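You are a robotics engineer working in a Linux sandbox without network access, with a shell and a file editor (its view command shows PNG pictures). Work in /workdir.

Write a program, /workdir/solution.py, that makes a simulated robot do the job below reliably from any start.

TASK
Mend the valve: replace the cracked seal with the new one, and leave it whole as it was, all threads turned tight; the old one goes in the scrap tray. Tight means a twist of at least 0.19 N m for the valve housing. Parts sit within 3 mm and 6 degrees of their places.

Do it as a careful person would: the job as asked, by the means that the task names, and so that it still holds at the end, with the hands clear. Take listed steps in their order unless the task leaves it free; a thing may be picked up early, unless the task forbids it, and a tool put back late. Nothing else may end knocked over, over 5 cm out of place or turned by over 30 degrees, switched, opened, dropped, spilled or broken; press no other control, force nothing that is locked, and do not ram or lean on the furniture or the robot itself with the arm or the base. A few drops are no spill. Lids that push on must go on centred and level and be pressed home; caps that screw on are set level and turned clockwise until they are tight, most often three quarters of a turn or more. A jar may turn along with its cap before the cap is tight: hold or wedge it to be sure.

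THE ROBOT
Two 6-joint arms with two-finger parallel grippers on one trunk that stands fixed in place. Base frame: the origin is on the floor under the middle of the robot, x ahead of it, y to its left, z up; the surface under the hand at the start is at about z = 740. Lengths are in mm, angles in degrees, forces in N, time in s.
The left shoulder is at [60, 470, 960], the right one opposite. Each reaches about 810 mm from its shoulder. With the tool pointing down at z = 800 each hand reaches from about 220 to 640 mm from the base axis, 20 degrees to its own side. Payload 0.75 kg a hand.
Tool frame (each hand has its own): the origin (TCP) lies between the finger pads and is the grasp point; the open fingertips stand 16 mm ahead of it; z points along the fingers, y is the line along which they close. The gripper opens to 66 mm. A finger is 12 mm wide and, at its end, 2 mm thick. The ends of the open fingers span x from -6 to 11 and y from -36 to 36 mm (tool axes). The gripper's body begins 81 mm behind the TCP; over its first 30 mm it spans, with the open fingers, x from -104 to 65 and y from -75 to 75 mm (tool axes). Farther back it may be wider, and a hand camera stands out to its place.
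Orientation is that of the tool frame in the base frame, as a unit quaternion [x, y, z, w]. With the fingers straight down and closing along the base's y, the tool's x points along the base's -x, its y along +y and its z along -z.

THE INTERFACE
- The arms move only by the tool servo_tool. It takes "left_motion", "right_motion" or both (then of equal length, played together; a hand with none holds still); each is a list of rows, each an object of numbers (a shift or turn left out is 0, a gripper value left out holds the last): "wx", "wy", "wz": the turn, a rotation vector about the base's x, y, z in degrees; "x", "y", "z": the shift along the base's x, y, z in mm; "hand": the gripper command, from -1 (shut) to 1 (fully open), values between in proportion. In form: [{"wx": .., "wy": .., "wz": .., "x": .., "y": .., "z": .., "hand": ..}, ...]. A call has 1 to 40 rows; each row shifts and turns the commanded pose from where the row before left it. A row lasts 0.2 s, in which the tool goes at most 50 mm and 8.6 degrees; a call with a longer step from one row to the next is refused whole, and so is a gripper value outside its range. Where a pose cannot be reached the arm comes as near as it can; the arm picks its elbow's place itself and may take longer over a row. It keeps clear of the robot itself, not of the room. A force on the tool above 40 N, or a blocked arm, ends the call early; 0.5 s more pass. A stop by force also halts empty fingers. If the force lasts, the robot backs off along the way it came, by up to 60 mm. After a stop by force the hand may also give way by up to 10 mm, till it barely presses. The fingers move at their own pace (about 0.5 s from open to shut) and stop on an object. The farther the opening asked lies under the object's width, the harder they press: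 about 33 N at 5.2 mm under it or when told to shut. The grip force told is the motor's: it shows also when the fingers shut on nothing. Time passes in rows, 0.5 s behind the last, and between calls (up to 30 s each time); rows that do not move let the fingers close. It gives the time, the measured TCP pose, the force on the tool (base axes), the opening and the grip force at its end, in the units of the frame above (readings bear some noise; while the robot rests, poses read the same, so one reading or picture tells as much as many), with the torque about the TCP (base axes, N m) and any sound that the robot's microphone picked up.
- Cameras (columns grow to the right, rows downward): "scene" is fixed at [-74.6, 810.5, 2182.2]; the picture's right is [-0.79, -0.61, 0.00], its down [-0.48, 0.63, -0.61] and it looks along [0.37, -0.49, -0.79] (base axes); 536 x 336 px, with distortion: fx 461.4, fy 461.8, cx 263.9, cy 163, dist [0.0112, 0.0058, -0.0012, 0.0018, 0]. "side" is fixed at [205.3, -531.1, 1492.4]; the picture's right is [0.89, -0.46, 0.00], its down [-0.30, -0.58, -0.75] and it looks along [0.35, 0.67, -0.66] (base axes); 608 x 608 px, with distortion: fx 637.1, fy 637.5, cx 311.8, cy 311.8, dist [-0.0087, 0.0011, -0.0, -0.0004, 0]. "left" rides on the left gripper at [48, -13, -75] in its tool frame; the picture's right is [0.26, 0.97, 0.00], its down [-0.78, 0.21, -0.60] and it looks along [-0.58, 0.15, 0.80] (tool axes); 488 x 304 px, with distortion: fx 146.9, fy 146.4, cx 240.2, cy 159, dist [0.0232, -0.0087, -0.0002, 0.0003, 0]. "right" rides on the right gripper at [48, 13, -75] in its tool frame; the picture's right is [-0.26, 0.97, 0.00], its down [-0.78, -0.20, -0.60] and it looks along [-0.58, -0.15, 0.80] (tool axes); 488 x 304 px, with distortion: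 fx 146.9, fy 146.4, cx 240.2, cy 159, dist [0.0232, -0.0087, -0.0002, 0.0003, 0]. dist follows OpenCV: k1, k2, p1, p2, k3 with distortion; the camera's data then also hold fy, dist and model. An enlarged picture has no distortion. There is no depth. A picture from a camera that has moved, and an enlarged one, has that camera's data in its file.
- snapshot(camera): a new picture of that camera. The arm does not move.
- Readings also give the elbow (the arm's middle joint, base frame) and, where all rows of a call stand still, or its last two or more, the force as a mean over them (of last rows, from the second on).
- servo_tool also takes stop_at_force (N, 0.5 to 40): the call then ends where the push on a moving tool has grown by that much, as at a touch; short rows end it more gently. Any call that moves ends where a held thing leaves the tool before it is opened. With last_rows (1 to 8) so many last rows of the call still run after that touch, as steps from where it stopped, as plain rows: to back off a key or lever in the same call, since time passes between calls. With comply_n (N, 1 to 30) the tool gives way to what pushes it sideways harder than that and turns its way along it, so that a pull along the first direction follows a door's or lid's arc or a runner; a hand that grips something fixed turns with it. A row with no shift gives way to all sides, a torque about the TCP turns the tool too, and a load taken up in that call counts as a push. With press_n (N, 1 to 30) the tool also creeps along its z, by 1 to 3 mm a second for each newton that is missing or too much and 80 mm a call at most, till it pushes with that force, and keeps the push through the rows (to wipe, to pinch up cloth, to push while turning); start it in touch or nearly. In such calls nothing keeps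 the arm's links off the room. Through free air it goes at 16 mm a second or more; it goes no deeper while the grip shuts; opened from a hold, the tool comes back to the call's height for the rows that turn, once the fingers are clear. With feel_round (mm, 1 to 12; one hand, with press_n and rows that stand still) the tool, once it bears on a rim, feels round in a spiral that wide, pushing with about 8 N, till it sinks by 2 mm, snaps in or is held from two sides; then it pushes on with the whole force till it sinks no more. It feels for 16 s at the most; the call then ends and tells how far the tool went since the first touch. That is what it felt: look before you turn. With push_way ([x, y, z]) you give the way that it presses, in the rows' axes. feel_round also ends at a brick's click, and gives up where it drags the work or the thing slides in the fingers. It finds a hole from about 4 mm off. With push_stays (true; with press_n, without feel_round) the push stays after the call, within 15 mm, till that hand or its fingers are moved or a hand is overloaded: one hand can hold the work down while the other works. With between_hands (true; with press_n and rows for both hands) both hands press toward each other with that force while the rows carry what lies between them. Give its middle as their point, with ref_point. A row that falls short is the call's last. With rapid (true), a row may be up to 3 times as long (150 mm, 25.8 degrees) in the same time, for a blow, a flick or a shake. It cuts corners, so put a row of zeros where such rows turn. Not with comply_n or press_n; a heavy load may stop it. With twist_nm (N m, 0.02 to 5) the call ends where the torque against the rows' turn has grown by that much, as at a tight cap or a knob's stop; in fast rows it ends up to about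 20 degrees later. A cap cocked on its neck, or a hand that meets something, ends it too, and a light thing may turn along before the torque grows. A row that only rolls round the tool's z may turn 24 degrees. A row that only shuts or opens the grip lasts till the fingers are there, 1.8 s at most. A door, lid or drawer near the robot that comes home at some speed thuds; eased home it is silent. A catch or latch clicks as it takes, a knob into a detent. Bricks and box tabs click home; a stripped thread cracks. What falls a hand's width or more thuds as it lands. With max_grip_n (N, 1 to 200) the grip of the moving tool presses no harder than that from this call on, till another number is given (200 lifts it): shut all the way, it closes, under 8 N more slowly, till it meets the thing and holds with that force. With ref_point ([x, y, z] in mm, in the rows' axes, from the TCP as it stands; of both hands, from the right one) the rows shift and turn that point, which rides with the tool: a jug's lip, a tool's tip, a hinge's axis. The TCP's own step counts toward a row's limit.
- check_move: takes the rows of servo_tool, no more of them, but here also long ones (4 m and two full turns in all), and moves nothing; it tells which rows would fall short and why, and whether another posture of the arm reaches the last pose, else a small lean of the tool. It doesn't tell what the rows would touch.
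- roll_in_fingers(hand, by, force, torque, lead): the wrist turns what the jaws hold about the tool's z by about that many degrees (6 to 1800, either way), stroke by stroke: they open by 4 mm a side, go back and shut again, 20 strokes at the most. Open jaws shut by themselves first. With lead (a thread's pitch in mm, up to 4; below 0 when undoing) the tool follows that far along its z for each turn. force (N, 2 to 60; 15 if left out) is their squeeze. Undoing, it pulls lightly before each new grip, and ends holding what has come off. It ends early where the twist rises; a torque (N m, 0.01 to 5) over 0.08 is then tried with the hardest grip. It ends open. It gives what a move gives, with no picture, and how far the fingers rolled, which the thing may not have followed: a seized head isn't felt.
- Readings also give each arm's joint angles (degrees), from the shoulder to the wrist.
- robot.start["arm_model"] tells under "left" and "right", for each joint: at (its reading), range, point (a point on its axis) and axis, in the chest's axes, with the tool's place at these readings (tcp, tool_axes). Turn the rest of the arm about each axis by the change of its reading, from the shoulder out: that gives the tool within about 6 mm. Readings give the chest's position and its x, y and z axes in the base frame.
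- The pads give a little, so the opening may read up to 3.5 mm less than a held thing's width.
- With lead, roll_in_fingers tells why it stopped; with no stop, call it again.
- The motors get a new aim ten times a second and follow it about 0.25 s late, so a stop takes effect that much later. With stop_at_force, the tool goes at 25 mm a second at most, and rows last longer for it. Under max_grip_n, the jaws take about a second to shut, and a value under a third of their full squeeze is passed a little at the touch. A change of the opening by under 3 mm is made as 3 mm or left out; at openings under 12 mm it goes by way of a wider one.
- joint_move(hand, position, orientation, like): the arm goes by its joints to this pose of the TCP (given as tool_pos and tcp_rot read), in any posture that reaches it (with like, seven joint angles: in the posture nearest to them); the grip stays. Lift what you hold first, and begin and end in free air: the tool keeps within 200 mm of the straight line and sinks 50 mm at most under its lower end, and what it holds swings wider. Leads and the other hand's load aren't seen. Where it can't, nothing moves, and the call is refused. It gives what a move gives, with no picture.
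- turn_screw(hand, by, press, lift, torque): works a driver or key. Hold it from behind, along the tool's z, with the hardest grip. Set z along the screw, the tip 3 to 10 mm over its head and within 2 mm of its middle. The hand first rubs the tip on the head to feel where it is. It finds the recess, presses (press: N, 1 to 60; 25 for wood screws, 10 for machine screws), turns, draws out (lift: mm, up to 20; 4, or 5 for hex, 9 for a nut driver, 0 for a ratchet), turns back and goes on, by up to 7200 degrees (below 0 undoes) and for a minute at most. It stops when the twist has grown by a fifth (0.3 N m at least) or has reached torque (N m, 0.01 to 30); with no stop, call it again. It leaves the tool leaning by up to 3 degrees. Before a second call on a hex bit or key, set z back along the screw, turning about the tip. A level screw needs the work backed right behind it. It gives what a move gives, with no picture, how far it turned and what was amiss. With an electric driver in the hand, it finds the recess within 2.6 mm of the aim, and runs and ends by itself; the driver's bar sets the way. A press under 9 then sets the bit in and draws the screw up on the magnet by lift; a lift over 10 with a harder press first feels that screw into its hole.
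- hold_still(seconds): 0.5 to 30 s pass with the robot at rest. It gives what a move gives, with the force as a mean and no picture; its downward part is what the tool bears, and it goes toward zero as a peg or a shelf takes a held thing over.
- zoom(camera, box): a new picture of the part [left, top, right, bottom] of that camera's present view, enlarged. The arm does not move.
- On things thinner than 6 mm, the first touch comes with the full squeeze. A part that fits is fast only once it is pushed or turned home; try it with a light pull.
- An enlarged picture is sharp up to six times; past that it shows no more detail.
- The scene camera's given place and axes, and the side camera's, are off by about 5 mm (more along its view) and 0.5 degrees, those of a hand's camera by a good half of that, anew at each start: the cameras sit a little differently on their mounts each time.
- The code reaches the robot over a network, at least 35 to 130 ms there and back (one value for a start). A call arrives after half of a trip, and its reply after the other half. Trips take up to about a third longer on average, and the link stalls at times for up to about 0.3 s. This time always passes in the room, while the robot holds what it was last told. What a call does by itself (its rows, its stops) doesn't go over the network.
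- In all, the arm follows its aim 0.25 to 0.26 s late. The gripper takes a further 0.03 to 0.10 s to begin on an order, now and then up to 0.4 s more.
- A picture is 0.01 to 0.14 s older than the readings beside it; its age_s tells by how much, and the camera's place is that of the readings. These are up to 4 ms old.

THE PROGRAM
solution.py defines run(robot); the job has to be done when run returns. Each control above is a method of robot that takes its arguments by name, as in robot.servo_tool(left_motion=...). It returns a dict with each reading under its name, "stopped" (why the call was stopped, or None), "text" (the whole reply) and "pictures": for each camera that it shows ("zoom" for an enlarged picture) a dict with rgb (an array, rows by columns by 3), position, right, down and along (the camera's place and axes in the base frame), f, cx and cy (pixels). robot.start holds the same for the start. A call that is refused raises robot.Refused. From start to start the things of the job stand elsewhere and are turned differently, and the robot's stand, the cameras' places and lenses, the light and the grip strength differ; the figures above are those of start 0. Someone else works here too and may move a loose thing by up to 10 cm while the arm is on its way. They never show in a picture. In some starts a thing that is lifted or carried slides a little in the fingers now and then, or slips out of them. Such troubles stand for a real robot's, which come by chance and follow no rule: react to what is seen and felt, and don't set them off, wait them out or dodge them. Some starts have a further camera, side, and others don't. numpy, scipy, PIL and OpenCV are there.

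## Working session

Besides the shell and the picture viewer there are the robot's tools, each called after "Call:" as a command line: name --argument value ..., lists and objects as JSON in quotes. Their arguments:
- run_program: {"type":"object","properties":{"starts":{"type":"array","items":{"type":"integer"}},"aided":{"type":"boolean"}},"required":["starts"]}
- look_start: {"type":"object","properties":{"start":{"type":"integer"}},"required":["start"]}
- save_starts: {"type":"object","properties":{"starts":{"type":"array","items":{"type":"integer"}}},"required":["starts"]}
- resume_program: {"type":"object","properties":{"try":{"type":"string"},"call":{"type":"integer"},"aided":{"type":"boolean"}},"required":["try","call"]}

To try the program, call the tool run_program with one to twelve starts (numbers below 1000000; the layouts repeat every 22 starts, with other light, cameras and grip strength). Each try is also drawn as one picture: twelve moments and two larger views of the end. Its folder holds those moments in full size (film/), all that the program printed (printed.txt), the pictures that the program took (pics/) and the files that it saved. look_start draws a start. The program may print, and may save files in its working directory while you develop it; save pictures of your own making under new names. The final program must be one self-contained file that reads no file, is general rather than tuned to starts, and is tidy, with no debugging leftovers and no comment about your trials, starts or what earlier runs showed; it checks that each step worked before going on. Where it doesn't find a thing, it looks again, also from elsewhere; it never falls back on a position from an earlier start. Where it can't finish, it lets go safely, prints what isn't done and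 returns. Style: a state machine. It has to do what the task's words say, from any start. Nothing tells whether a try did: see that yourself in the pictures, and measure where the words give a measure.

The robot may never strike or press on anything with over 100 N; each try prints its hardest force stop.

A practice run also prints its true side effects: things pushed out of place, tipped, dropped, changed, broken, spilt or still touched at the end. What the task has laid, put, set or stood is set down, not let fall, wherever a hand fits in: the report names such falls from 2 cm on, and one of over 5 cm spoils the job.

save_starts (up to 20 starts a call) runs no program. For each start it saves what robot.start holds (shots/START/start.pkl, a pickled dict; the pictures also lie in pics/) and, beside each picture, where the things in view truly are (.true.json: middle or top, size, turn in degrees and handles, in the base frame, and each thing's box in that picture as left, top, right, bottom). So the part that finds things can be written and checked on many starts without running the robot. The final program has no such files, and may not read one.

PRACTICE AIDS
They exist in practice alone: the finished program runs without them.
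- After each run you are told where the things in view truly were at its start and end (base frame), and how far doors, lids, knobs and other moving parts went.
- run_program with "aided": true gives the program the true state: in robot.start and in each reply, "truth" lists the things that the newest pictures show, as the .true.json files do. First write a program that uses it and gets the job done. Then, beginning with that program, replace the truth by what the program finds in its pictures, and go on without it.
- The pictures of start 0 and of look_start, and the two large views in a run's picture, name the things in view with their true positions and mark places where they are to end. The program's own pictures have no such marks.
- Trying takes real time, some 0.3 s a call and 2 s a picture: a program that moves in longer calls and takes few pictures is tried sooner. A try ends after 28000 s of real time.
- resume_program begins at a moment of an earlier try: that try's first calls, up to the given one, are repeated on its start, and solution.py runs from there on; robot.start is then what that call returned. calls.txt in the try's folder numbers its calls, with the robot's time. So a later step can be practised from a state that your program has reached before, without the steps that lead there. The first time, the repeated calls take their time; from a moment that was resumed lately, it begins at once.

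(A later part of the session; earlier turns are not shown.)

```bash
cd /workdir && cat p7_job.py
```

```text
# ---------------------------------------------------------------- the job

LEFT_FRONT, MIDDLE, RIGHT_FRONT = (np.array([500, y, TABLE]) for y in (280, 20, -220))  # where to look first
LEFT_REST, RIGHT_REST = np.array([300, 450, TABLE + 220]), np.array([330, -280, TABLE + 220])
MEETING = np.array([360, 130, TABLE + 165])  # where the right hand holds the piston by its foot
ASIDE = np.array([520, -330, TABLE + 190])  # where it waits with it
RIGHT_TURNING = np.array([500, -160, TABLE + 220])  # where its wrist has room to turn over
FINGERS_DOWN, FINGERS_LEVEL = np.array([35, 0, 108, 0, 75, 0.0]), np.array([45, 20, 130, 0, -70, 0.0])
LEVEL = 105  # the lean at which the fingers pass under the seal
LOOSELY_ON = 99.5  # the lid or funnel is ready to be pressed when it sits this low
TRAY_FLOOR = 4
TIGHT = 0.45  # N m: the twist asked for, with room for the wrist's friction
GOALS = ("seal home", "lid home", "funnel home", "housing tight", "old seal scrapped", "hands clear")


class Job:
    """The state machine. Each state does one step and checks it; next_state picks by what lies where."""

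    def __init__(self, robot):
        self.table = Thing("table", "table", 0, 0, [])
        self.left, self.right = Hand(robot, "left", self.table), Hand(robot, "right", self.table)
        self.left.partner, self.right.partner = self.right, self.left
        self.valve, self.stand, self.tray = make_valve(), make_stand(), make_tray()
        self.housing, self.piston, self.lid = make_housing(), make_piston(), make_lid()
        self.collar, self.float, self.funnel = make_collar(), make_float(), make_funnel()
        self.old, self.new = make_seal("cracked seal", "black"), make_seal("new seal", "red")
        for thing, height in ((self.housing, 26), (self.piston, 29), (self.lid, 96)):
            thing.put(self.valve, pose(height * UP))
        for thing in (self.old, self.collar, self.float, self.funnel):
            thing.put(self.piston, pose(thing.seat * UP))
        self.new.put(self.stand, pose(20 * UP))
        self.done, self.troubles = set(), (Trouble, robot.Refused, np.linalg.LinAlgError)

    def next_state(self):
        left, right, piston = self.left, self.right, self.piston
        if "arms known" not in self.done:
            return self.find_valve if not self.valve.fixed else self.find_rest
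        if self.lost:
            return self.park if left.held not in (None, piston) else self.find_lost
        if self.fallen:
            return self.stand_up
        if self.funnel.carrier is piston and self.old.carrier is piston:
            return self.pull_funnel
        if left.held is self.old:
            return self.pass_old_seal
        rings = piston.riders
        for i, (ring, state, highest) in enumerate(((self.new, self.start_seal, piston.height),
                                                    (self.collar, self.thread_collar, self.collar.seat + 20),
                                                    (self.float, self.thread_float, self.float.seat + 24))):
            if rings[i:i + 1] == [ring] and ring.level < highest:
                continue
            if rings[i:i + 1] not in ([], [ring]):
                ring, state = None, self.strip
            if left.held not in (None, piston, ring):
                return self.park
            return {right: state, left: self.hand_over}.get(piston.carrier, self.lift_stack)
        if piston.carrier is not self.valve:
            return self.lower_stack if piston.carrier is left else self.take_stack
        lid_on = self.lid.carrier is self.valve and self.lid.level <= LOOSELY_ON
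        funnel_on = self.funnel.carrier is piston and self.funnel.level <= LOOSELY_ON
        states = (self.press_seal, self.press_lid if lid_on else self.fit_lid,
                  self.press_funnel if funnel_on else self.fit_funnel, self.tighten_housing, self.scrap_seal, self.leave)
        return next((state for goal, state in zip(GOALS, states) if goal not in self.done), None)

    # Helpers.

    @property
    def lost(self):
        things = (self.piston, self.stand, self.tray, self.new, self.collar, self.float, self.lid, self.funnel, self.old)
        return next((thing for thing in things if thing.carrier is None), None)

    @property
    def fallen(self):
        return next((thing for thing in self.table.riders if tilt(thing.place) > 45), None)

    def free_spot(self, thing, wish, hands, keep_off=(), span=(290, REACH)):
        """The place nearest to wish at which these hands have room to lay and take the thing."""
        x, y = np.meshgrid(np.arange(300, self.valve.spot[0] + 1, 10), np.arange(-200, 701, 10))
        spots = np.stack([x.ravel(), y.ravel(), np.full(x.size, TABLE)], 1)
        lack = np.zeros(len(spots))
        for hand in hands:
            far = np.linalg.norm((spots - hand.shoulder)[:, :2], axis=1)
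            wrist = along(hand.carrying(pose(wish), hand.axes_at(wish)), -200)[:3, 3] if hand.held is thing else wish
            beyond = max(hand.distance(wrist) - hand.distance(wish), 0)
            lack += np.maximum(far + beyond - span[1], 0) + np.maximum(span[0] - far, 0)
        rooms = [(other.spot, other.radius + (125 if max(other.top - TABLE, thing.height) > 80 else 70))
                 for other in self.table.riders if other is not thing]
        for point, room in rooms + list(keep_off):
            lack += np.maximum(room - np.linalg.norm((spots - point)[:, :2], axis=1), 0)
        return pose(spots[np.argmin(20 * lack + np.linalg.norm((spots - wish)[:, :2], axis=1))])

    def set_down(self, hand, place):
        thing = hand.held
        hand.lay(self.table, place)
        hand.confirm(thing, 5)

    @property
    def lean(self):
        """The left hand's lean at the valve."""
        return self.left.lean_for(self.valve.spot + 30 * heading(bearing(self.valve.spot - self.left.shoulder)) + 210 * UP)

    @property
    def parking(self):
        """Where the left hand would like to lay the parts."""
        return self.left.shoulder + 380 * heading(bearing(self.valve.spot - self.left.shoulder) + 35)

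    def rest(self, hand):
        place = LEFT_REST if hand is self.left else RIGHT_REST
        hand.go(pose(place, hand.axes_at(place)))

    def bring_over(self, target, height, axes, tip=4):
        """Brings what the left hand holds to just over this height on the target's axis."""
        hand = self.left
        beside = pose((30 if target is self.valve else 45) * unit(-axes[:, 0] * [1, 1, 0]) + 15 * UP)
        hand.go(beside @ hand.carrying(along(target.place, height), axes), 90)
        hand.measure(hand.held)
        if target.carrier is self.right:
            hand.measure(target, tip)
        elif not hand.sight(target, 4):
            raise Trouble(f"the {target.name} does not show")
        hand.straight(hand.carrying(along(target.place, height + 8), axes), 40)
        hand.straight(hand.carrying(along(target.place, height + 3), axes), 20)
        hand.settle(hand.carrying(along(target.place, height + 3), axes), 0.25)

    def push_to(self, target, height, axes, most, step=1.5):
        """Pushes what the left hand holds down the target's axis; tells how far it fell short."""
        return self.left.shove(target, self.left.carrying(along(target.place, height), axes), most, step)

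    def slide_to(self, target, height, axes):
        return self.left.slide(target, self.left.carrying(along(target.place, height), axes), 15)

    def ease_in(self, height, enough, axes):
        """Lowers the lid or the funnel lightly toward this height; tells how low it got.

        Where it catches before it is low enough, tries again a little aside.
        """
        hand, part = self.left, self.left.held
        for i, aside in enumerate([0 * UP] + [1.2 * heading(a) for a in (0, 180, 90, 270, 45, 225)]):
            axis = pose(aside) @ self.valve.place
            if i:
                above = hand.carrying(along(axis, part.spot[2] - TABLE + 4), axes)
                hand.straight(above, 20, free=False)
                hand.settle(above, 0.25, 4)
            level = height + hand.shove(self.valve, hand.carrying(along(axis, height), axes), 8, 2)
            if level < enough or hand.snapped:
                return level
        raise Trouble(f"the {part.name} does not go in")

    def press_on(self, part, width, depth, most):
        """Presses on a part in the valve with the fingertips this far apart, up to depth below its top."""
        hand = self.left
        lean = hand.lean_for(self.valve.spot + 190 * UP)
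        hand.approach(self.valve, 25, 3, lean)
        hand.jaws(width)
        hand.reach_down(part, part.height + 1, lean)
        hand.shove(part, hand.over(part, part.height - depth, lean), most, 1.5)
        hand.rise(self.valve.top + 25)
        hand.jaws(66)

    def snap_home(self, part, width, depth, seat):
        """Presses a part that sits loosely till it is heard to snap in."""
        hand = self.left
        if not hand.snapped:
            self.press_on(part, width, depth, 32)
        if not hand.snapped:
            self.check_level(part, part.carrier, part.level)
            raise Trouble(f"the {part.name} does not snap in")
        part.put(part.carrier, pose(seat * UP))
        hand.snapped = False

    def present(self, axes):
        """Has the right hand hold the piston upright at the meeting place, under the left hand with these axes."""
        left, right, piston = self.left, self.right, self.piston
        if np.linalg.norm(piston.spot - MEETING) > 25 or tilt(piston.place) > 4:
            left.go(pose(MEETING + (piston.height + 60) * UP, axes), 90)
            right.straight(right.carrying(pose(MEETING), right.axes_at(MEETING, LEVEL)), 80)

    def step_aside(self):
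        """Gets the right hand with the piston out of the left hand's way."""
        left, right, piston = self.left, self.right, self.piston
        if right.held is piston and np.linalg.norm(piston.spot - ASIDE) > 50:
            if np.linalg.norm((left.place[:3, 3] - piston.spot)[:2]) < 150:
                left.rise(piston.top + 25)
            right.straight(right.carrying(pose(ASIDE), right.axes_at(ASIDE, LEVEL)), 80)

    def turn_right_down(self):
        """Draws the empty right hand back and turns its fingers down again."""
        right = self.right
        right.jaws(66)
        if np.linalg.norm(right.place[:3, 3] - MEETING) < 90:
            right.straight(pose(-70 * unit(right.place[:3, 2] * [1, 1, 0])) @ right.place, 50)
        right.straight(pose(RIGHT_TURNING, right.axes_at(RIGHT_TURNING, 80)))
        right.swing(pose(RIGHT_REST, right.axes_at(RIGHT_REST)), FINGERS_DOWN)

    def fetch(self, part, lean=0):
        hand = self.left
        if not hand.held:
            if part.spot[1] < MEETING[1] + 150:
                self.step_aside()
            hand.pick(part, max(lean, hand.lean_for(part.spot + 45 * UP)))

    def put_on_tube(self, part, axes):
        """Has the left hand hold a part just over the tube, or on it if it is there already."""
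        hand, piston = self.left, self.piston
        in_valve = piston.carrier is self.valve
        lean = self.lean if in_valve else 0
        if part.carrier in (piston, self.valve):
            hand.go(hand.over(piston, piston.height + 55, lean))
            self.check_level(part, part.carrier, part.level)
            hand.grasp(part, lean)
        elif in_valve:
            self.fetch(part, lean)
            self.bring_over(self.valve, 135, axes)
        else:
            self.fetch(part)
            self.present(axes)
            self.bring_over(piston, piston.height, axes, 0.02 if part is self.collar else 4)

    def track_seal(self):
        """Notes how far the collar has pushed the new seal down the tube."""
        seal, at = self.new, (inv(self.piston.place) @ self.collar.place)[:3, 3]
        if seal.carrier is self.piston and np.linalg.norm(at[:2]) < 8:
            seal.put(self.piston, pose(np.clip(at[2] - seal.height, seal.seat, seal.level) * UP))

    def let_go_on(self, carrier, height):
        """The left hand leaves a part at about this height on the carrier, and looks how high it sits."""
        hand, part = self.left, self.left.held
        if carrier is self.piston and height > carrier.height - 6:
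            raise Trouble(f"the {part.name} does not go on the tube")
        hand.release(carrier, along(carrier.place, height))
        self.track_seal()
        hand.rise(carrier.top + 25)
        return self.check_level(part, carrier, height)

    def check_level(self, part, carrier, height):
        """How high a part sits on the carrier: at about this height, or it has slid down toward its seat."""
        seat = 96 if carrier is self.valve else part.seat
        if self.piston.carrier is self.right:
            self.left.measure(self.piston, bare=True)
        else:
            self.left.sight(self.valve, 3)
        if not self.left.gauge(part, carrier, np.linspace(height, seat, int(1.5 + abs(height - seat) / 10))):
            raise Trouble(f"the {part.name} does not show on the {carrier.name}")
        return part.level

    def look_in_tray(self):
        """Tells whether the old seal lies flat in the tray."""
        hand, tray, seal = self.right, self.tray, self.old
        hand.go(hand.over(tray, 80, hand.lean_for(tray.spot + 80 * UP)))
        seal.put(tray, pose(TRAY_FLOOR * UP))
        if hand.sight(seal, 40) and (np.abs(seal.offset[:2, 3]) < [32, 47]).all():
            self.done.add("old seal scrapped")
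        else:
            seal.lose()
        return seal.carrier is tray

    # The states.

    def find_valve(self):
        left, right, valve = self.left, self.right, self.valve
        self.rest(right)
        left.straight(left.outlook(LEFT_FRONT, 330, 20))
        for hand in (left, right):
            for angle in (20, -40, 30, -20):
                if hand.find_fingers():
                    break
                hand.straight(nudged(hand.place, np.r_[0, 0, 15, 0, 0, angle]))
            else:
                raise Trouble(f"the {hand.side} fingers do not show")
        if not left.search(valve, self.funnel, LEFT_FRONT):
            raise Trouble("the valve is not found")
        for offset, yaw, lean in (([-50, 0, 220], 0, 0), ([-90, 90, 130], -40, 0), ([-80, -50, 160], 30, 15),
                                  ([0, 0, 190], 0, self.lean)):
            left.straight(pose(valve.spot + offset, hand_axes(yaw, lean)))
            if not left.sight(valve, 10, 3):
                raise Trouble("the valve does not show from near by")
            valve.fixed = True

    def find_rest(self):
        left, right, valve = self.left, self.right, self.valve
        if not left.search(self.stand, self.new, MIDDLE):
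            raise Trouble("the new seal is not found")
        self.rest(left)
        right.go(right.outlook(valve.spot + 60 * UP, 330, 45))
        right.spot_out(valve, self.funnel)
        if not right.search(self.tray, self.tray, RIGHT_FRONT):
            raise Trouble("the scrap tray is not found")
        self.rest(right)
        self.done.add("arms known")

    def pull_funnel(self):
        hand, funnel = self.left, self.funnel
        hand.approach(self.valve, 22, 5, self.lean)
        hand.grasp(funnel, self.lean)
        start = hand.place
        for angle in (3, -3, 5, -5, 7, -7, 9, -9, 11, -11):
            hand.move(raised(turned_about(start, apply(funnel.place, 10 * UP), angle * unit(start[:3, 0] * [1, 1, 0])), 3),
                      30, free=False)
            if hand.heard("pop"):
                break
        hand.move(raised(start, 28), 30, free=False)
        if not hand.gauge(self.lid, self.valve, [96, 116]) or self.lid.level > 103:
            self.lid.put(self.valve, pose(96 * UP))
            hand.move(start, 20, free=False, stop_at_force=24)
            hand.release(self.piston, along(self.piston.place, funnel.seat))
            raise Trouble("the lid comes off with the funnel")
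        hand.measure(funnel)

    def park(self):
        hand = self.left
        self.set_down(hand, self.free_spot(hand.held, self.parking, [hand], [(MEETING, 180)]))

    def lift_stack(self):
        hand, piston = self.left, self.piston
        hand.approach(self.valve, 29, 5, self.lean)
        hand.grasp(piston, self.lean)
        if self.lid.carrier is self.valve:
            self.lid.put(piston, pose(self.lid.seat * UP))
        goal = raised(hand.place, 117 - piston.spot[2] + TABLE)
        if hand.shove(self.valve, raised(hand.place, 14), 35, 3) > 5 or hand.slide(self.valve, goal, 20) > 5:
            raise Trouble("the piston does not come out")

    def hand_over(self):
        left, right, piston = self.left, self.right, self.piston
        left.go(left.carrying(pose(MEETING), left.axes_at(MEETING)), 80)
        left.measure(piston)
        right.swing(pose(RIGHT_TURNING, right.axes_at(RIGHT_TURNING, 80)), FINGERS_LEVEL)
        axes = right.axes_at(MEETING, LEVEL)
        ahead = unit(axes[:, 2] * [1, 1, 0])
        for back, shift, tip in ((100, 45, 3), (65, 8, 3), (35, 4, 2)):
            right.straight(pose(piston.spot - back * ahead + 7 * UP, axes), back)
            view, fit = right.fit(piston, shift, tip, underside(piston))
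            if fit.share < 0.6:
                raise Trouble("the piston's foot does not show")
            right.learn(view, fit, piston.place, [1, 1, 1, 1, 1, 50])
            piston.leave(left, view.camera @ fit.T)
        for back in (22, -5):
            right.straight(pose(piston.spot - back * ahead + 6.5 * UP, axes), 30)
        right.close_on(piston, 32)
        left.release(right)
        left.rise(piston.top + 25)

    def strip(self):
        hand, piston = self.left, self.piston
        ring = piston.riders[-1]
        twist = (bearing(self.right.shoulder - MEETING) - bearing(MEETING - hand.shoulder)) % 180 - 90
        self.present(hand.axes_at(MEETING, twist=twist))
        hand.go(hand.over(piston, piston.height + 25, twist=twist))
        hand.measure(piston)
        # At its seat the seal can be held only by the very fingertips, so it is taken anew a little higher.
        level = ring.level + 9 if ring.soft and ring.level < ring.seat + 4 else piston.height + 10
        axis, way = piston.place[:3, 2], level - ring.level
        hand.grasp(ring, twist=twist)
        hand.straight(turned_about(hand.place, ring.spot, -11 * axis), 30, free=False)
        goal = pose(axis * way) @ hand.place
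        if (hand.shove(piston, goal, 30, 4) if ring.soft else hand.slide(piston, goal, 20)) > 5:
            raise Trouble(f"the {ring.name} sticks on the tube")
        if level < piston.height:
            self.let_go_on(piston, level)
        else:
            hand.measure(ring)

    def pass_old_seal(self):
        hand, right = self.left, self.right
        self.step_aside()
        self.set_down(hand, self.free_spot(hand.held, np.array([330, 0, TABLE]), [hand, right]))

    def start_seal(self):
        hand, seal, piston = self.left, self.new, self.piston
        if not hand.held:
            self.step_aside()
            lean = hand.lean_for(seal.spot + 20 * UP)
            if seal.carrier is self.stand:
                hand.approach(self.stand, 43, 10, lean)
            hand.pick(seal, lean)
        lean = 180 - tilt(seal.offset)
        axes = hand.axes_at(MEETING, lean, -lean)
        self.present(axes)
        self.bring_over(piston, piston.height, axes)
        if self.push_to(piston, piston.height - 16, axes, 20) > 3:
            raise Trouble("the new seal does not go on the tube")
        hand.release(piston, along(piston.place, piston.height - 16))
        hand.rise(piston.top + 25)

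    def thread_collar(self):
        piston, collar = self.piston, self.collar
        axes = self.left.axes_at(MEETING)
        self.put_on_tube(collar, axes)
        self.slide_to(piston, self.new.level + 4, axes)
        short = self.push_to(piston, collar.seat + 3, axes, 28, 2.5)
        level = self.let_go_on(piston, collar.seat + 2 + short)
        self.new.put(piston, pose((level - 4) * UP))
        if level >= collar.seat + 20:
            raise Trouble("the collar does not push the seal down")

    def thread_float(self):
        level, axes = self.collar.level + self.collar.height, self.left.axes_at(MEETING)
        self.put_on_tube(self.float, axes)
        if self.let_go_on(self.piston, level + self.slide_to(self.piston, level, axes)) > level + 4:
            raise Trouble("the float sticks on the tube")

    def take_stack(self):
        left, piston = self.left, self.piston
        self.present(left.axes_at(MEETING))
        left.go(left.over(piston, piston.height + 25, self.lean))
        left.measure(piston)
        left.grasp(piston, self.lean)
        self.turn_right_down()

    def lower_stack(self):
        hand, valve = self.left, self.valve
        axes = hand.axes_at(valve.spot, self.lean)
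        self.bring_over(valve, 102, axes)
        if self.slide_to(valve, 29, axes) > 4:
            raise Trouble("the piston sticks in the housing")
        hand.release(valve, along(valve.place, 29))
        hand.rise(valve.top + 25)

    def press_seal(self):
        piston, ring = self.piston, self.float
        self.press_on(ring, 29, ring.level - ring.seat + 5, 24)
        if self.check_level(ring, piston, ring.seat) > ring.seat + 1.2:
            raise Trouble("the new seal does not go home")
        for part in piston.riders:
            part.put(piston, pose(part.seat * UP))
        self.left.snapped = False
        self.done.add("seal home")

    def fit_lid(self):
        axes = self.left.axes_at(self.valve.spot, self.lean)
        self.put_on_tube(self.lid, axes)
        if self.let_go_on(self.valve, self.ease_in(97, 131, axes)) > LOOSELY_ON:
            raise Trouble("the lid does not sit in the housing")

    def press_lid(self):
        self.snap_home(self.lid, 40, 6, 96)
        self.done.add("lid home")

    def fit_funnel(self):
        axes = self.left.axes_at(self.valve.spot, self.lean)
        self.put_on_tube(self.funnel, axes)
        self.ease_in(126, 129, axes)
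        if self.let_go_on(self.piston, 97) > LOOSELY_ON:
            raise Trouble("the funnel does not sit in the tube")

    def press_funnel(self):
        self.snap_home(self.funnel, 26, 14, self.funnel.seat)
        self.done.add("funnel home")

    def tighten_housing(self):
        hand, housing, valve = self.left, self.housing, self.valve
        lean = hand.lean_for(valve.spot + 190 * UP)
        hand.approach(valve, 15, 3, lean)
        hand.reach_down(housing, housing.tips, lean)
        idle = hand.twist
        hand.close_on(housing)
        start = hand.place
        for angle in range(1, 60):
            hand.straight(turned_about(start, valve.spot, -angle * UP), 30, free=False)
            if hand.twist - idle > TIGHT:
                self.done.add("housing tight")
                break
        hand.jaws(66)
        hand.rise(valve.top + 25)
        if "housing tight" not in self.done:
            raise Trouble("the housing is not tight yet")

    def scrap_seal(self):
        left, hand, tray, seal = self.left, self.right, self.tray, self.old
        if not hand.held and hand.distance(seal.spot) > max(REACH, left.distance(seal.spot)):
            self.rest(hand)
            return self.fetch(seal)
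        self.rest(left)
        lean = max(hand.lean_for(point + 45 * UP) for point in (tray.spot, seal.spot))
        if not hand.held:
            for above, shift in ((120, 25), (70, 6)):
                hand.approach(tray, above, shift, hand.lean_for(tray.spot + (tray.height + above) * UP))
            hand.pick(seal, lean)
        hand.approach(tray, 18, 6, lean)
        twist = (bearing(tray.place[:3, 0]) - bearing(tray.spot - hand.shoulder) + 90) % 180 - 90
        hand.lay(tray, raised(tray.place, TRAY_FLOOR + 3), twist)
        if not self.look_in_tray():
            raise Trouble("the cracked seal does not show in the tray")

    def leave(self):
        self.rest(self.left)
        self.rest(self.right)
        self.done.add("hands clear")

    # The states that deal with troubles.

    def recover(self):
        """Gets the hands free of the work."""
        left, right, part = self.left, self.right, self.left.held
        self.track_seal()
        if not right.held and right.q[4] < -10:
            self.turn_right_down()
        work = self.piston if right.held is self.piston else self.valve
        if part and np.linalg.norm((part.spot - work.spot)[:2]) < 20 and part.bottom < work.top + 5:
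            depth = work.top - part.bottom
            if part is not self.piston and depth > (4 if part is self.lid else 14):
                self.let_go_on(work, (inv(work.place) @ part.place)[2, 3])
            elif left.shove(work, raised(left.place, depth + 10), 30, 3) > 8:
                raise Trouble(f"the {part.name} does not come free")
        for hand in (left, right):
            if not hand.held:
                hand.jaws(min(max(hand.width, 22) + 8, 66))
                here = hand.place[:3, 3]
                hand.rise(max(hand.clear_height(here, here) + 10, min(here[2] + 20, max(here[2], TABLE + 190))))
                hand.jaws(66)

    def find_lost(self):
        """Looks for a thing where it may have dropped back to, and then on the table."""
        left, right, piston, thing = self.left, self.right, self.piston, self.lost
        for work in (piston, self.valve, self.stand):
            if work is not thing and work.carrier and np.linalg.norm((thing.spot - work.spot)[:2]) < 40:
                if self.find_on(work, thing):
                    return
        if thing is self.old and np.linalg.norm((thing.spot - self.tray.spot)[:2]) < 130 and self.look_in_tray():
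            return
        self.step_aside()
        hands = [hand for hand in (left, right) if hand.held is not piston]
        for hand in sorted(hands, key=lambda hand: hand.distance(thing.spot)):
            if hand.search(thing, self.new if thing is self.stand else thing, thing.spot):
                return
            self.rest(hand)
        raise Trouble(f"the {thing.name} is not found")

    def find_on(self, work, thing):
        hand, piston, valve = self.left, self.piston, self.valve
        if work is piston and piston.carrier is self.right:
            hand.go(hand.over(piston, piston.height + 45))
            hand.measure(piston, bare=True)
        else:
            hand.approach(valve if work is piston else work, 45, 5, hand.lean_for(work.spot + (work.height + 65) * UP))
        if work is self.stand:
            return hand.gauge(thing, work, [20])
        if work is piston:
            return thing is not self.lid and hand.gauge(thing, piston, range(thing.seat, piston.height, 12))
        if self.lid.carrier is piston and thing is piston:
            self.lid.put(valve, pose(96 * UP))
        return hand.gauge(thing, valve, [29, 40] if thing is piston else [96, 108, 120])

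    def stand_up(self):
        """Lays a fallen part where there is room, and there tips it up by a quarter turn at most."""
        hand, part = self.left, self.fallen
        tip = min((fall[0] for fall in part.falls), key=lambda tip: abs(tip - tilt(part.place)))
        ahead, swing = bearing(part.spot - hand.shoulder), min(tip, 90)
        way = bearing(part.place[:3, 2]) if tip < 180 else ahead + 90
        twist = (way - ahead + 90) % 180 - 90
        away, side = np.cos(np.radians(way - ahead - twist)) > 0, np.copysign(90, twist)
        rooms = [(other.spot, other.radius + 160) for other in self.table.riders if other is not part]
        spot = self.free_spot(part, self.parking, [hand], rooms, (340, 440))[:3, 3]
        yaw = bearing(spot - hand.shoulder) + side
        way = yaw if away else yaw + 180
        self.step_aside()
        try:
            hand.pick_fallen(part, ahead + twist, 0)
            hand.lay(self.table, part.lying(spot, tip, way), side)
            hand.pick_fallen(part, yaw, swing * (-4 if away else 5) / 9)
            hand.lay(self.table, part.lying(spot, tip - swing, way), side)
        finally:
            part.lose()

    def give_up(self):
        """Sets down what the hands hold and draws them back."""
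        left, right = self.left, self.right

        def empty_left():
            if left.held:
                self.park()

        def empty_right():
            if right.held is self.piston and not left.held:
                self.take_stack()
            elif right.held is self.old:
                self.set_down(right, self.free_spot(self.old, right.place[:3, 3], [right]))

        for step in (self.recover, empty_left, empty_right, empty_left, self.leave):
            try:
                step()
            except self.troubles as trouble:
                print(f"while letting go: {trouble}")
        print("not done:", ", ".join(goal for goal in GOALS if goal not in self.done))
```

```bash
cd /workdir && cat p1_geometry.py p2_vision.py
```

```text
from collections import Counter

import cv2
import numpy as np
from scipy.linalg import block_diag
from scipy.spatial import ConvexHull
from scipy.spatial.transform import Rotation


# ---------------------------------------------------------------- geometry

UP = np.array([0.0, 0.0, 1.0])


def turn(vector):
    return Rotation.from_rotvec(np.asarray(vector, float), degrees=True).as_matrix()


def turn_of(matrix):
    return Rotation.from_matrix(matrix).as_rotvec(degrees=True)


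def pose(place=(0, 0, 0), axes=None):
    T = np.eye(4)
    T[:3, 3] = place
    if axes is not None:
        T[:3, :3] = axes
    return T


def inv(T):
    return pose(-T[:3, :3].T @ T[:3, 3], T[:3, :3].T)


def apply(T, points):
    return np.asarray(points, float) @ T[:3, :3].T + T[:3, 3]


def unit(v):
    v = np.asarray(v, float)
    return v / np.maximum(np.linalg.norm(v, axis=-1, keepdims=True), 1e-12)


def gap(A, B):
    """The shift and turn (outer axes) that take pose B to pose A."""
    return np.r_[A[:3, 3] - B[:3, 3], turn_of(A[:3, :3] @ B[:3, :3].T)]


def nudged(T, x):
    """The pose shifted by x[:3] and turned by x[3:] about its own origin."""
    return pose(T[:3, 3] + x[:3], turn(x[3:]) @ T[:3, :3])


def raised(T, dz):
    return pose(T[:3, 3] + dz * UP, T[:3, :3])


def along(T, distance):
    return T @ pose(distance * UP)


def tilt(T):
    return np.degrees(np.arccos(np.clip(T[2, 2], -1, 1)))


def bearing(v):
    return np.degrees(np.arctan2(v[1], v[0]))


def heading(angle):
    return np.array([np.cos(np.radians(angle)), np.sin(np.radians(angle)), 0.0])


def hand_axes(yaw, lean=0.0):
    """Fingers down, camera looking along the bearing yaw, fingertips leaning that way by lean."""
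    return turn([0, 0, yaw]) @ turn([0, -lean, 0]) @ np.diag([-1.0, 1.0, -1.0])


def yaw_of(T):
    return bearing(T[:3, 1]) - 90 + 360 * (bearing(T[:3, 1]) < -90)


# ---------------------------------------------------------------- shapes

COLOURS = dict(table=(105, 130, 152), wood=(200, 155, 88), grey=(118, 120, 124), white=(215, 212, 206),
               green=(45, 150, 58), blue=(35, 100, 190), orange=(225, 110, 30), red=(210, 55, 35),
               black=(35, 35, 36), yellow=(225, 175, 68))
GROUNDS = ("table", "white")  # what may show behind the things


def log_colour(name, light=1.0):
    return np.log(light * np.array(COLOURS[name]) + 10)


def rounded(corners):
    """An outline of (radius, height[, rounding]) corners as a polygon."""
    at = np.array([c[:2] for c in corners], float)
    points = []
    for i, corner in enumerate(corners):
        size = corner[2] if len(corner) > 2 else 0
        before, after = unit(at[i - 1] - at[i]), unit(at[(i + 1) % len(at)] - at[i])
        for t in (0, 1 / 3, 2 / 3, 1) if size > 0 else (0,):
            bow = ((1 - t) ** 2 * before + t ** 2 * after) / ((1 - t) ** 2 + t ** 2 + 2 ** 0.5 * t * (1 - t))
            points.append(at[i] + max(size, 0) * bow)
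    return np.array(points)


class Turned:
    """A solid turned about its z axis; its outline runs anticlockwise in the (radius, height) plane."""

    def __init__(self, colour, corners, light=1.0):
        self.colour = log_colour(colour, light)
        self.a = rounded(corners)
        self.ab = np.roll(self.a, -1, 0) - self.a
        self.n = unit(self.ab)[:, ::-1] * [1, -1]
        self.n_before = np.roll(self.n, 1, 0)
        bend = self.n_before[:, 0] * self.n[:, 1] - self.n_before[:, 1] * self.n[:, 0]
        self.ridges = np.flatnonzero((bend > 1e-6) & (self.a[:, 0] > 0.1))
        self.middle = (self.a[:, 1].min() + self.a[:, 1].max()) / 2 * UP
        self.size = np.hypot(self.a[:, 0], self.a[:, 1] - self.middle[2]).max()

    def contour(self, eye, step):
        """Points, tangents and outward directions of the silhouette seen from eye."""
        found = []
        for i in self.ridges:
            r, z = self.a[i]
            angle = np.linspace(0, 2 * np.pi, int(max(16, 2 * np.pi * r / step)), endpoint=False)
            out = np.stack([np.cos(angle), np.sin(angle), 0 * angle], 1)
            p = r * out + z * UP
            n1, n2 = (n[0] * out + n[1] * UP for n in (self.n_before[i], self.n[i]))
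            k = ((eye - p) * n1).sum(1) * ((eye - p) * n2).sum(1) < 0
            found.append((p[k], np.cross(UP, out[k]), (n1 + n2)[k]))
        rho, phi = max(np.hypot(*eye[:2]), 1e-6), np.arctan2(eye[1], eye[0])
        for a, ab, n in zip(self.a, self.ab, self.n):
            length = np.linalg.norm(ab)
            if n[0] < 0.1 or length < 3:
                continue
            cos = (a[0] - n[1] * (eye[2] - a[1]) / n[0]) / rho
            if abs(cos) > 0.97:
                continue
            count = int(length * np.sqrt(1 - cos ** 2) * rho / np.linalg.norm(eye - a[1] * UP) / step) + 1
            u = (np.arange(count)[:, None] + 0.5) / count
            for angle in (phi + np.arccos(cos), phi - np.arccos(cos)):
                plane = np.array([[np.cos(angle), np.sin(angle), 0], UP])
                found.append(((a + u * ab) @ plane, 0 * u + ab @ plane / length, 0 * u + n @ plane))
        return map(np.vstack, zip(*found))

    def hit(self, eye, rays):
        """How far each unit ray goes till it meets the solid."""
        far = np.full(len(rays), np.inf)
        near = (self.middle - eye) @ (self.middle - eye) - (rays @ (self.middle - eye)) ** 2 < self.size ** 2
        d = rays[near]
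        nr, nz = self.n.T
        k, dz = (self.n * self.a).sum(1) - nz * eye[2], d[:, 2:] * nz
        A = nr ** 2 * (d[:, :2] ** 2).sum(1)[:, None] - dz ** 2
        B = nr ** 2 * (d[:, :2] @ eye[:2])[:, None] + k * dz
        C = nr ** 2 * (eye[:2] @ eye[:2]) - k ** 2
        with np.errstate(all="ignore"):
            root = np.sqrt(np.where(np.abs(nr) < 1e-6, 0, B * B - A * C))
            for t in ((-B - root) / A, (-B + root) / A):
                r = np.hypot(eye[0] + t * d[:, :1], eye[1] + t * d[:, 1:2]) - self.a[:, 0]
                z = eye[2] + t * d[:, 2:] - self.a[:, 1]
                u = (r * self.ab[:, 0] + z * self.ab[:, 1]) / (self.ab ** 2).sum(1)
                on = (t > 0) & (u >= 0) & (u <= 1) & (np.abs(r * nr + z * nz) < 0.01)
                far[near] = np.minimum(far[near], np.where(on, t, np.inf).min(1, initial=np.inf))
        return far


class Block:
    """The convex solid round some points."""

    def __init__(self, colour, points):
        self.colour = log_colour(colour)
        self.points = np.asarray(points, float)
        hull = ConvexHull(self.points)
        self.middle = self.points.mean(0)
        self.planes = np.unique(hull.equations.round(6), axis=0)
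        face, side = np.nonzero(hull.neighbors > np.arange(len(hull.neighbors))[:, None])
        self.ends = self.points[np.stack([hull.simplices[face, (side + i) % 3] for i in (1, 2)])]
        self.faces = hull.equations[np.stack([face, hull.neighbors[face, side]])]

    def contour(self, eye, step):
        facing = self.faces @ np.r_[eye, 1]
        found = [np.zeros((3, 0, 3))]
        for i in np.flatnonzero(facing[0] * facing[1] < 0):
            a, b = self.ends[:, i]
            count = int(np.linalg.norm(np.cross(b - a, unit(eye - a))) / step)
            u = (np.arange(count)[:, None] + 0.5) / max(count, 1)
            found.append((a + u * (b - a), 0 * u + unit(b - a), 0 * u + self.faces[:, i, :3].sum(0)))
        return map(np.vstack, zip(*found))

    def hit(self, eye, rays):
        rate = rays @ self.planes[:, :3].T
        with np.errstate(all="ignore"):
            t = -(self.planes @ np.r_[eye, 1]) / rate
        first, last = np.where(rate < 0, t, 0).max(1), np.where(rate > 0, t, np.inf).min(1)
        return np.where((first < last) & (first > 0), first, np.inf)


def slab(colour, half_x, half_y, corner, corners):
    """A box with rounded upright edges; corners give its side as (inset, height[, rounding])."""
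    side = rounded([(-9, corners[0][1])] + [(-c[0],) + tuple(c[1:]) for c in corners] + [(-9, corners[-1][1])])
    return Block(colour, [[sx * (half_x - corner + (corner + r) * np.cos(a)),
                           sy * (half_y - corner + (corner + r) * np.sin(a)), z]
                          for r, z in side[1:-1] for sx in (1, -1) for sy in (1, -1)
                          for a in np.radians([0, 30, 60, 90])])


# ---------------------------------------------------------------- fitting shapes to pictures

class View:
    """A picture with its lens, the camera's pose as read, and a mask of what the fingers hide."""

    def __init__(self, picture):
        self.rgb = picture["rgb"]
        self.f = np.array([picture["f"], picture.get("fy", picture["f"])], float)
        self.c = np.array([picture["cx"], picture["cy"]], float)
        self.dist = np.array(picture.get("dist", np.zeros(5)), float)
        axes = np.stack([picture["right"], picture["down"], picture["along"]], 1)
        self.read = pose(picture["position"], Rotation.from_matrix(axes).as_matrix())
        self.camera = self.read
        self.soft = cv2.GaussianBlur(self.rgb.astype(np.float32), (0, 0), 0.6)
        self.hidden = np.zeros(self.rgb.shape[:2], np.uint8)

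    def project(self, points):
        """Pixels of points given in the camera's frame."""
        xy = points[..., :2] / np.maximum(points[..., 2:], 1e-3)
        x, y, r2 = xy[..., :1], xy[..., 1:], np.minimum((xy ** 2).sum(-1, keepdims=True), 4)
        k1, k2, p1, p2 = self.dist[:4]
        skew = np.concatenate([2 * p1 * x * y + p2 * (r2 + 2 * x * x), p1 * (r2 + 2 * y * y) + 2 * p2 * x * y], -1)
        return (xy * (1 + k1 * r2 + k2 * r2 * r2) + skew) * self.f + self.c

    def rays(self, uv):
        d = np.concatenate([(uv - self.c) / self.f, np.ones(uv.shape[:-1] + (1,))], -1)
        for _ in range(4 if self.dist.any() else 0):
            d[..., :2] += (uv - self.project(d)) / self.f
        return unit(d)

    def free(self, uv):
        h, w = self.hidden.shape
        u, v = np.moveaxis(np.round(np.clip(uv, -9, 9999)).astype(int), -1, 0)
        inside = (u >= 2) & (u < w - 2) & (v >= 2) & (v < h - 2)
        return inside & (self.hidden[np.clip(v, 0, h - 1), np.clip(u, 0, w - 1)] == 0)

    def sample(self, uv):
        uv = uv.astype(np.float32)
        return cv2.remap(self.soft, uv[..., 0], uv[..., 1], cv2.INTER_LINEAR, borderMode=cv2.BORDER_REPLICATE)

    def pale(self):
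        """Takes the deepest saturation out, since an empty colour channel draws the edges inward."""
        self.soft = np.maximum(self.soft, 0.3 * self.soft.max(-1, keepdims=True))

    def hide(self, scene, margin):
        """Masks convex solids (shape, pose in the camera's frame), widened by margin radians."""
        mask = np.zeros_like(self.hidden)
        for shape, T in scene:
            uv = np.clip(self.project(apply(T, shape.points)), -2e4, 2e4)
            cv2.fillConvexPoly(mask, cv2.convexHull(np.round(uv).astype(np.int32)), 1)
        size = 2 * int(margin * self.f[0] + 0.5) + 1
        self.hidden |= cv2.dilate(mask, cv2.getStructuringElement(cv2.MORPH_ELLIPSE, (size, size)))


def cast(scene, rays):
    """Which of the scene's (shape, pose) each ray meets first (-1: none), and how far off."""
    far = np.stack([np.full(len(rays), 1e9)] + [s.hit(inv(T)[:3, 3], rays @ T[:3, :3]) for s, T in scene])
    return far.argmin(0) - 1, far.min(0)


def outline(view, scene, count):
    """Visible edges of the scene's first count shapes: points, pixels, normals and the colour steps they may show."""
    found = []
    for i, (shape, T) in enumerate(scene[:count]):
        eye = inv(T)[:3, 3]
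        p, along, out = shape.contour(eye, 4 * np.linalg.norm(eye - shape.middle) / view.f[0])
        p, along, out = apply(T, p), along @ T[:3, :3].T, out @ T[:3, :3].T
        away = unit(np.cross(along, p))
        away *= np.sign((away * out).sum(1))[:, None]
        uv = view.project(p)
        n = unit(view.project(p + 0.05 * along) - uv)[:, ::-1] * [1, -1]
        n *= np.sign((n * (view.project(p + 0.05 * away) - uv)).sum(1))[:, None]
        k = (p[:, 2] > 10) & view.free(uv - 2 * n) & view.free(uv + 2 * n)
        found.append((p[k], uv[k], n[k], np.full(k.sum(), i)))
    p, uv, n, owner = map(np.concatenate, zip(*found))
    probes = uv[:, None] + np.array([-2.2, -0.7, 1.0, 2.5])[:, None] * n[:, None]
    who, far = (a.reshape(-1, 4) for a in cast(scene, view.rays(probes.reshape(-1, 2))))
    colour = np.array([[shape.colour for shape, _ in scene] + [log_colour(ground)] for ground in GROUNDS])[:, who]
    changes = np.diff(colour[0], axis=1).any(-1)
    behind = far - np.linalg.norm(p, axis=1)[:, None]
    k = (who[:, 1] == owner) & (np.abs(behind[:, 1]) < 10) & (behind[:, 2] > -6) & (changes == [0, 1, 0]).all(1)
    return p[k], uv[k], n[k], colour[:, k, 2] - colour[:, k, 1]


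def unshaded(step):
    return step - 0.6 * step.mean(-1, keepdims=True)


def find_edges(view, uv, n, steps, reach):
    """How far along each normal an edge with an expected colour step lies, and whether there is one."""
    t = np.arange(-reach - 3, reach + 3.01, 0.5)
    at = uv[:, None] + t[:, None] * n[:, None]
    line = view.sample(at)
    logs, want, t = np.log(line + 10), unshaded(steps)[:, :, None], t[6:-6]
    seen = unshaded(logs[:, 9:-3] - logs[:, 3:-9])
    size = np.maximum(np.linalg.norm(want, axis=-1), 0.01)
    along = (seen * want).sum(-1) / size
    across = np.sqrt(np.maximum((seen ** 2).sum(-1) - along ** 2, 0))
    score = view.free(at[:, 6:-6]) * ((along - 0.4 * across) / size).max(0)
    best, rows = (score * (1 - 0.35 * (t / reach) ** 2)).argmax(1), np.arange(len(uv))
    there = (score[rows, best] > 0.2) & (best > 0) & (best < len(t) - 1)
    window = line[rows[:, None], best[:, None] + np.arange(1, 12)]
    slope = (np.diff(window, axis=1) * (window[:, 8] - window[:, 2])[:, None]).sum(-1)
    slope = np.maximum(slope - 0.35 * np.maximum(slope.max(1, keepdims=True), 0), 0)
    return t[best] + slope @ np.arange(-2.25, 2.3, 0.5) / (slope.sum(1) + 1e-9), there


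def pixel_rates(view, p, n, pivot):
    """How edges move along their normals as the body shifts and turns about pivot."""
    g = np.concatenate([n * view.f, -(n * view.f * p[:, :2] / p[:, 2:]).sum(1, keepdims=True)], 1) / p[:, 2:]
    return np.concatenate([g, np.radians(np.cross(p - pivot, g))], 1)


class Fit:
    """The pose in the camera's frame at which a body's edges lie on those of the picture.

    body is a list of (shape, pose in the body), others one of (shape, pose in the camera's frame);
    spread gives how far the guess may be off, along and about the body's own axes; start is a pose to refine.
    """

    def __init__(self, view, body, guess, spread, others=(), start=None):
        axes = np.kron(np.eye(2), guess[:3, :3])
        prior = axes @ np.diag(1 / np.asarray(spread, float) ** 2) @ axes.T
        self.T, self.info, self.share, self.count = guess, prior, 0.0, 0
        scale = view.f[0] / np.linalg.norm(guess[:3, 3])
        widest, blur = np.clip(1.3 * max(spread[:3]) * scale, 10, 40), np.clip(0.3 * scale, 1, 2)
        if start is not None:
            self.T, widest = start, 8
        for reach in np.round(np.geomspace(widest, 3, int(2.3 * np.log(widest / 3)) + 2)):
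            scene = [(shape, self.T @ place) for shape, place in body] + list(others)
            p, uv, n, steps = outline(view, scene, len(body))
            if len(p) < 8:
                self.share, self.count = 0.0, 0
                break
            t, there = find_edges(view, uv, n, steps, reach)
            J, x, dx = pixel_rates(view, p, n, self.T[:3, 3]), gap(self.T, guess), np.zeros(6)
            for limit in np.geomspace(1.2 * reach, max(reach / 3, blur), 6):
                w = there * np.maximum(1 - ((t - J @ dx) / limit) ** 2, 0) ** 2 / (limit / 2) ** 2
                self.info = (J.T * w) @ J + prior
                dx = np.linalg.solve(self.info, (J.T * w) @ t - prior @ x)
            self.T = nudged(self.T, dx)
            self.good = there & (np.abs(t - J @ dx) < 1.2 * blur)
            self.share, self.count = self.good.mean(), self.good.sum()
            self.marks = uv + n * (J @ dx)[:, None]

    @property
    def merit(self):
        return self.share * self.count

    @property
    def sound(self):
        return self.share > 0.42 and self.count >= 30


def best_fit(view, body, guess, spread, others=()):
    """The fit from the guess; where that is poor, the best of those from tipped and shifted guesses."""
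    best = Fit(view, body, guess, spread, others)
    flat, near = [*spread[:2], 0.01, 0.01, 0.01, spread[5]], np.r_[np.minimum(spread[:3], 12), spread[3:]]
    tipped = [guess @ pose(axes=turn(spread[3] * heading(angle))) for angle in range(0, 360, 90) if spread[3] >= 4]
    shifted = [pose(radius * heading(angle)) @ guess for radius in np.arange(spread[0], 6, -14)[::-1]
               for angle in np.linspace(0, 360, max(8, int(radius / 2)), endpoint=False)]
    for i, other in enumerate([guess] + tipped + shifted):
        if best.share > 0.78 and best.count > 40:
            break
        start = Fit(view, body, other, flat if i <= len(tipped) else near, others).T
        best = max(best, Fit(view, body, guess, spread, others, start), key=lambda fit: fit.merit)
    return best


# The least and the most hue, saturation and brightness (as a share of the picture's) of each colour.
TINTS = dict(red=((-15, 0.5, 0.3), (19, 1, 9)), orange=((19, 0.66, 0.5), (42, 1, 9)),
             yellow=((33, 0.6, 0.4), (58, 1, 9)), green=((95, 0.3, 0.2), (160, 1, 9)),
             blue=((190, 0.45, 0.4), (235, 1, 9)), black=((-60, 0, 0), (300, 1, 0.55)),
             grey=((-60, 0, 0.5), (300, 0.1, 1.1)), white=((-60, 0, 1), (100, 0.2, 9)))


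def patches(view, colour, height):
    """The middles and widths of the picture's patches of this colour, taken to lie at this height."""
    hsv = cv2.cvtColor(view.soft, cv2.COLOR_RGB2HSV)
    hsv[..., 0] = (hsv[..., 0] + 60) % 360 - 60
    hsv[..., 2] /= np.percentile(hsv[view.hidden == 0, 2], 60)
    mask = cv2.inRange(hsv, *TINTS[colour]) * (1 - view.hidden)
    mask = cv2.morphologyEx(cv2.morphologyEx(mask, cv2.MORPH_CLOSE, np.ones((3, 3))), cv2.MORPH_OPEN, np.ones((2, 2)))
    eye = view.camera[:3, 3]
    for border in cv2.findContours(mask, cv2.RETR_EXTERNAL, cv2.CHAIN_APPROX_NONE)[0]:
        rays = view.rays(border[:, 0].astype(float)) @ view.camera[:3, :3].T
        if len(rays) >= 16 and rays[:, 2].max() < -0.2:
            points = eye + rays * (height - eye[2]) / rays[:, 2:]
            middle, sides, _ = cv2.minAreaRect(points[:, :2].astype(np.float32))
            yield np.r_[middle, height], np.sqrt(np.prod(sides))
```

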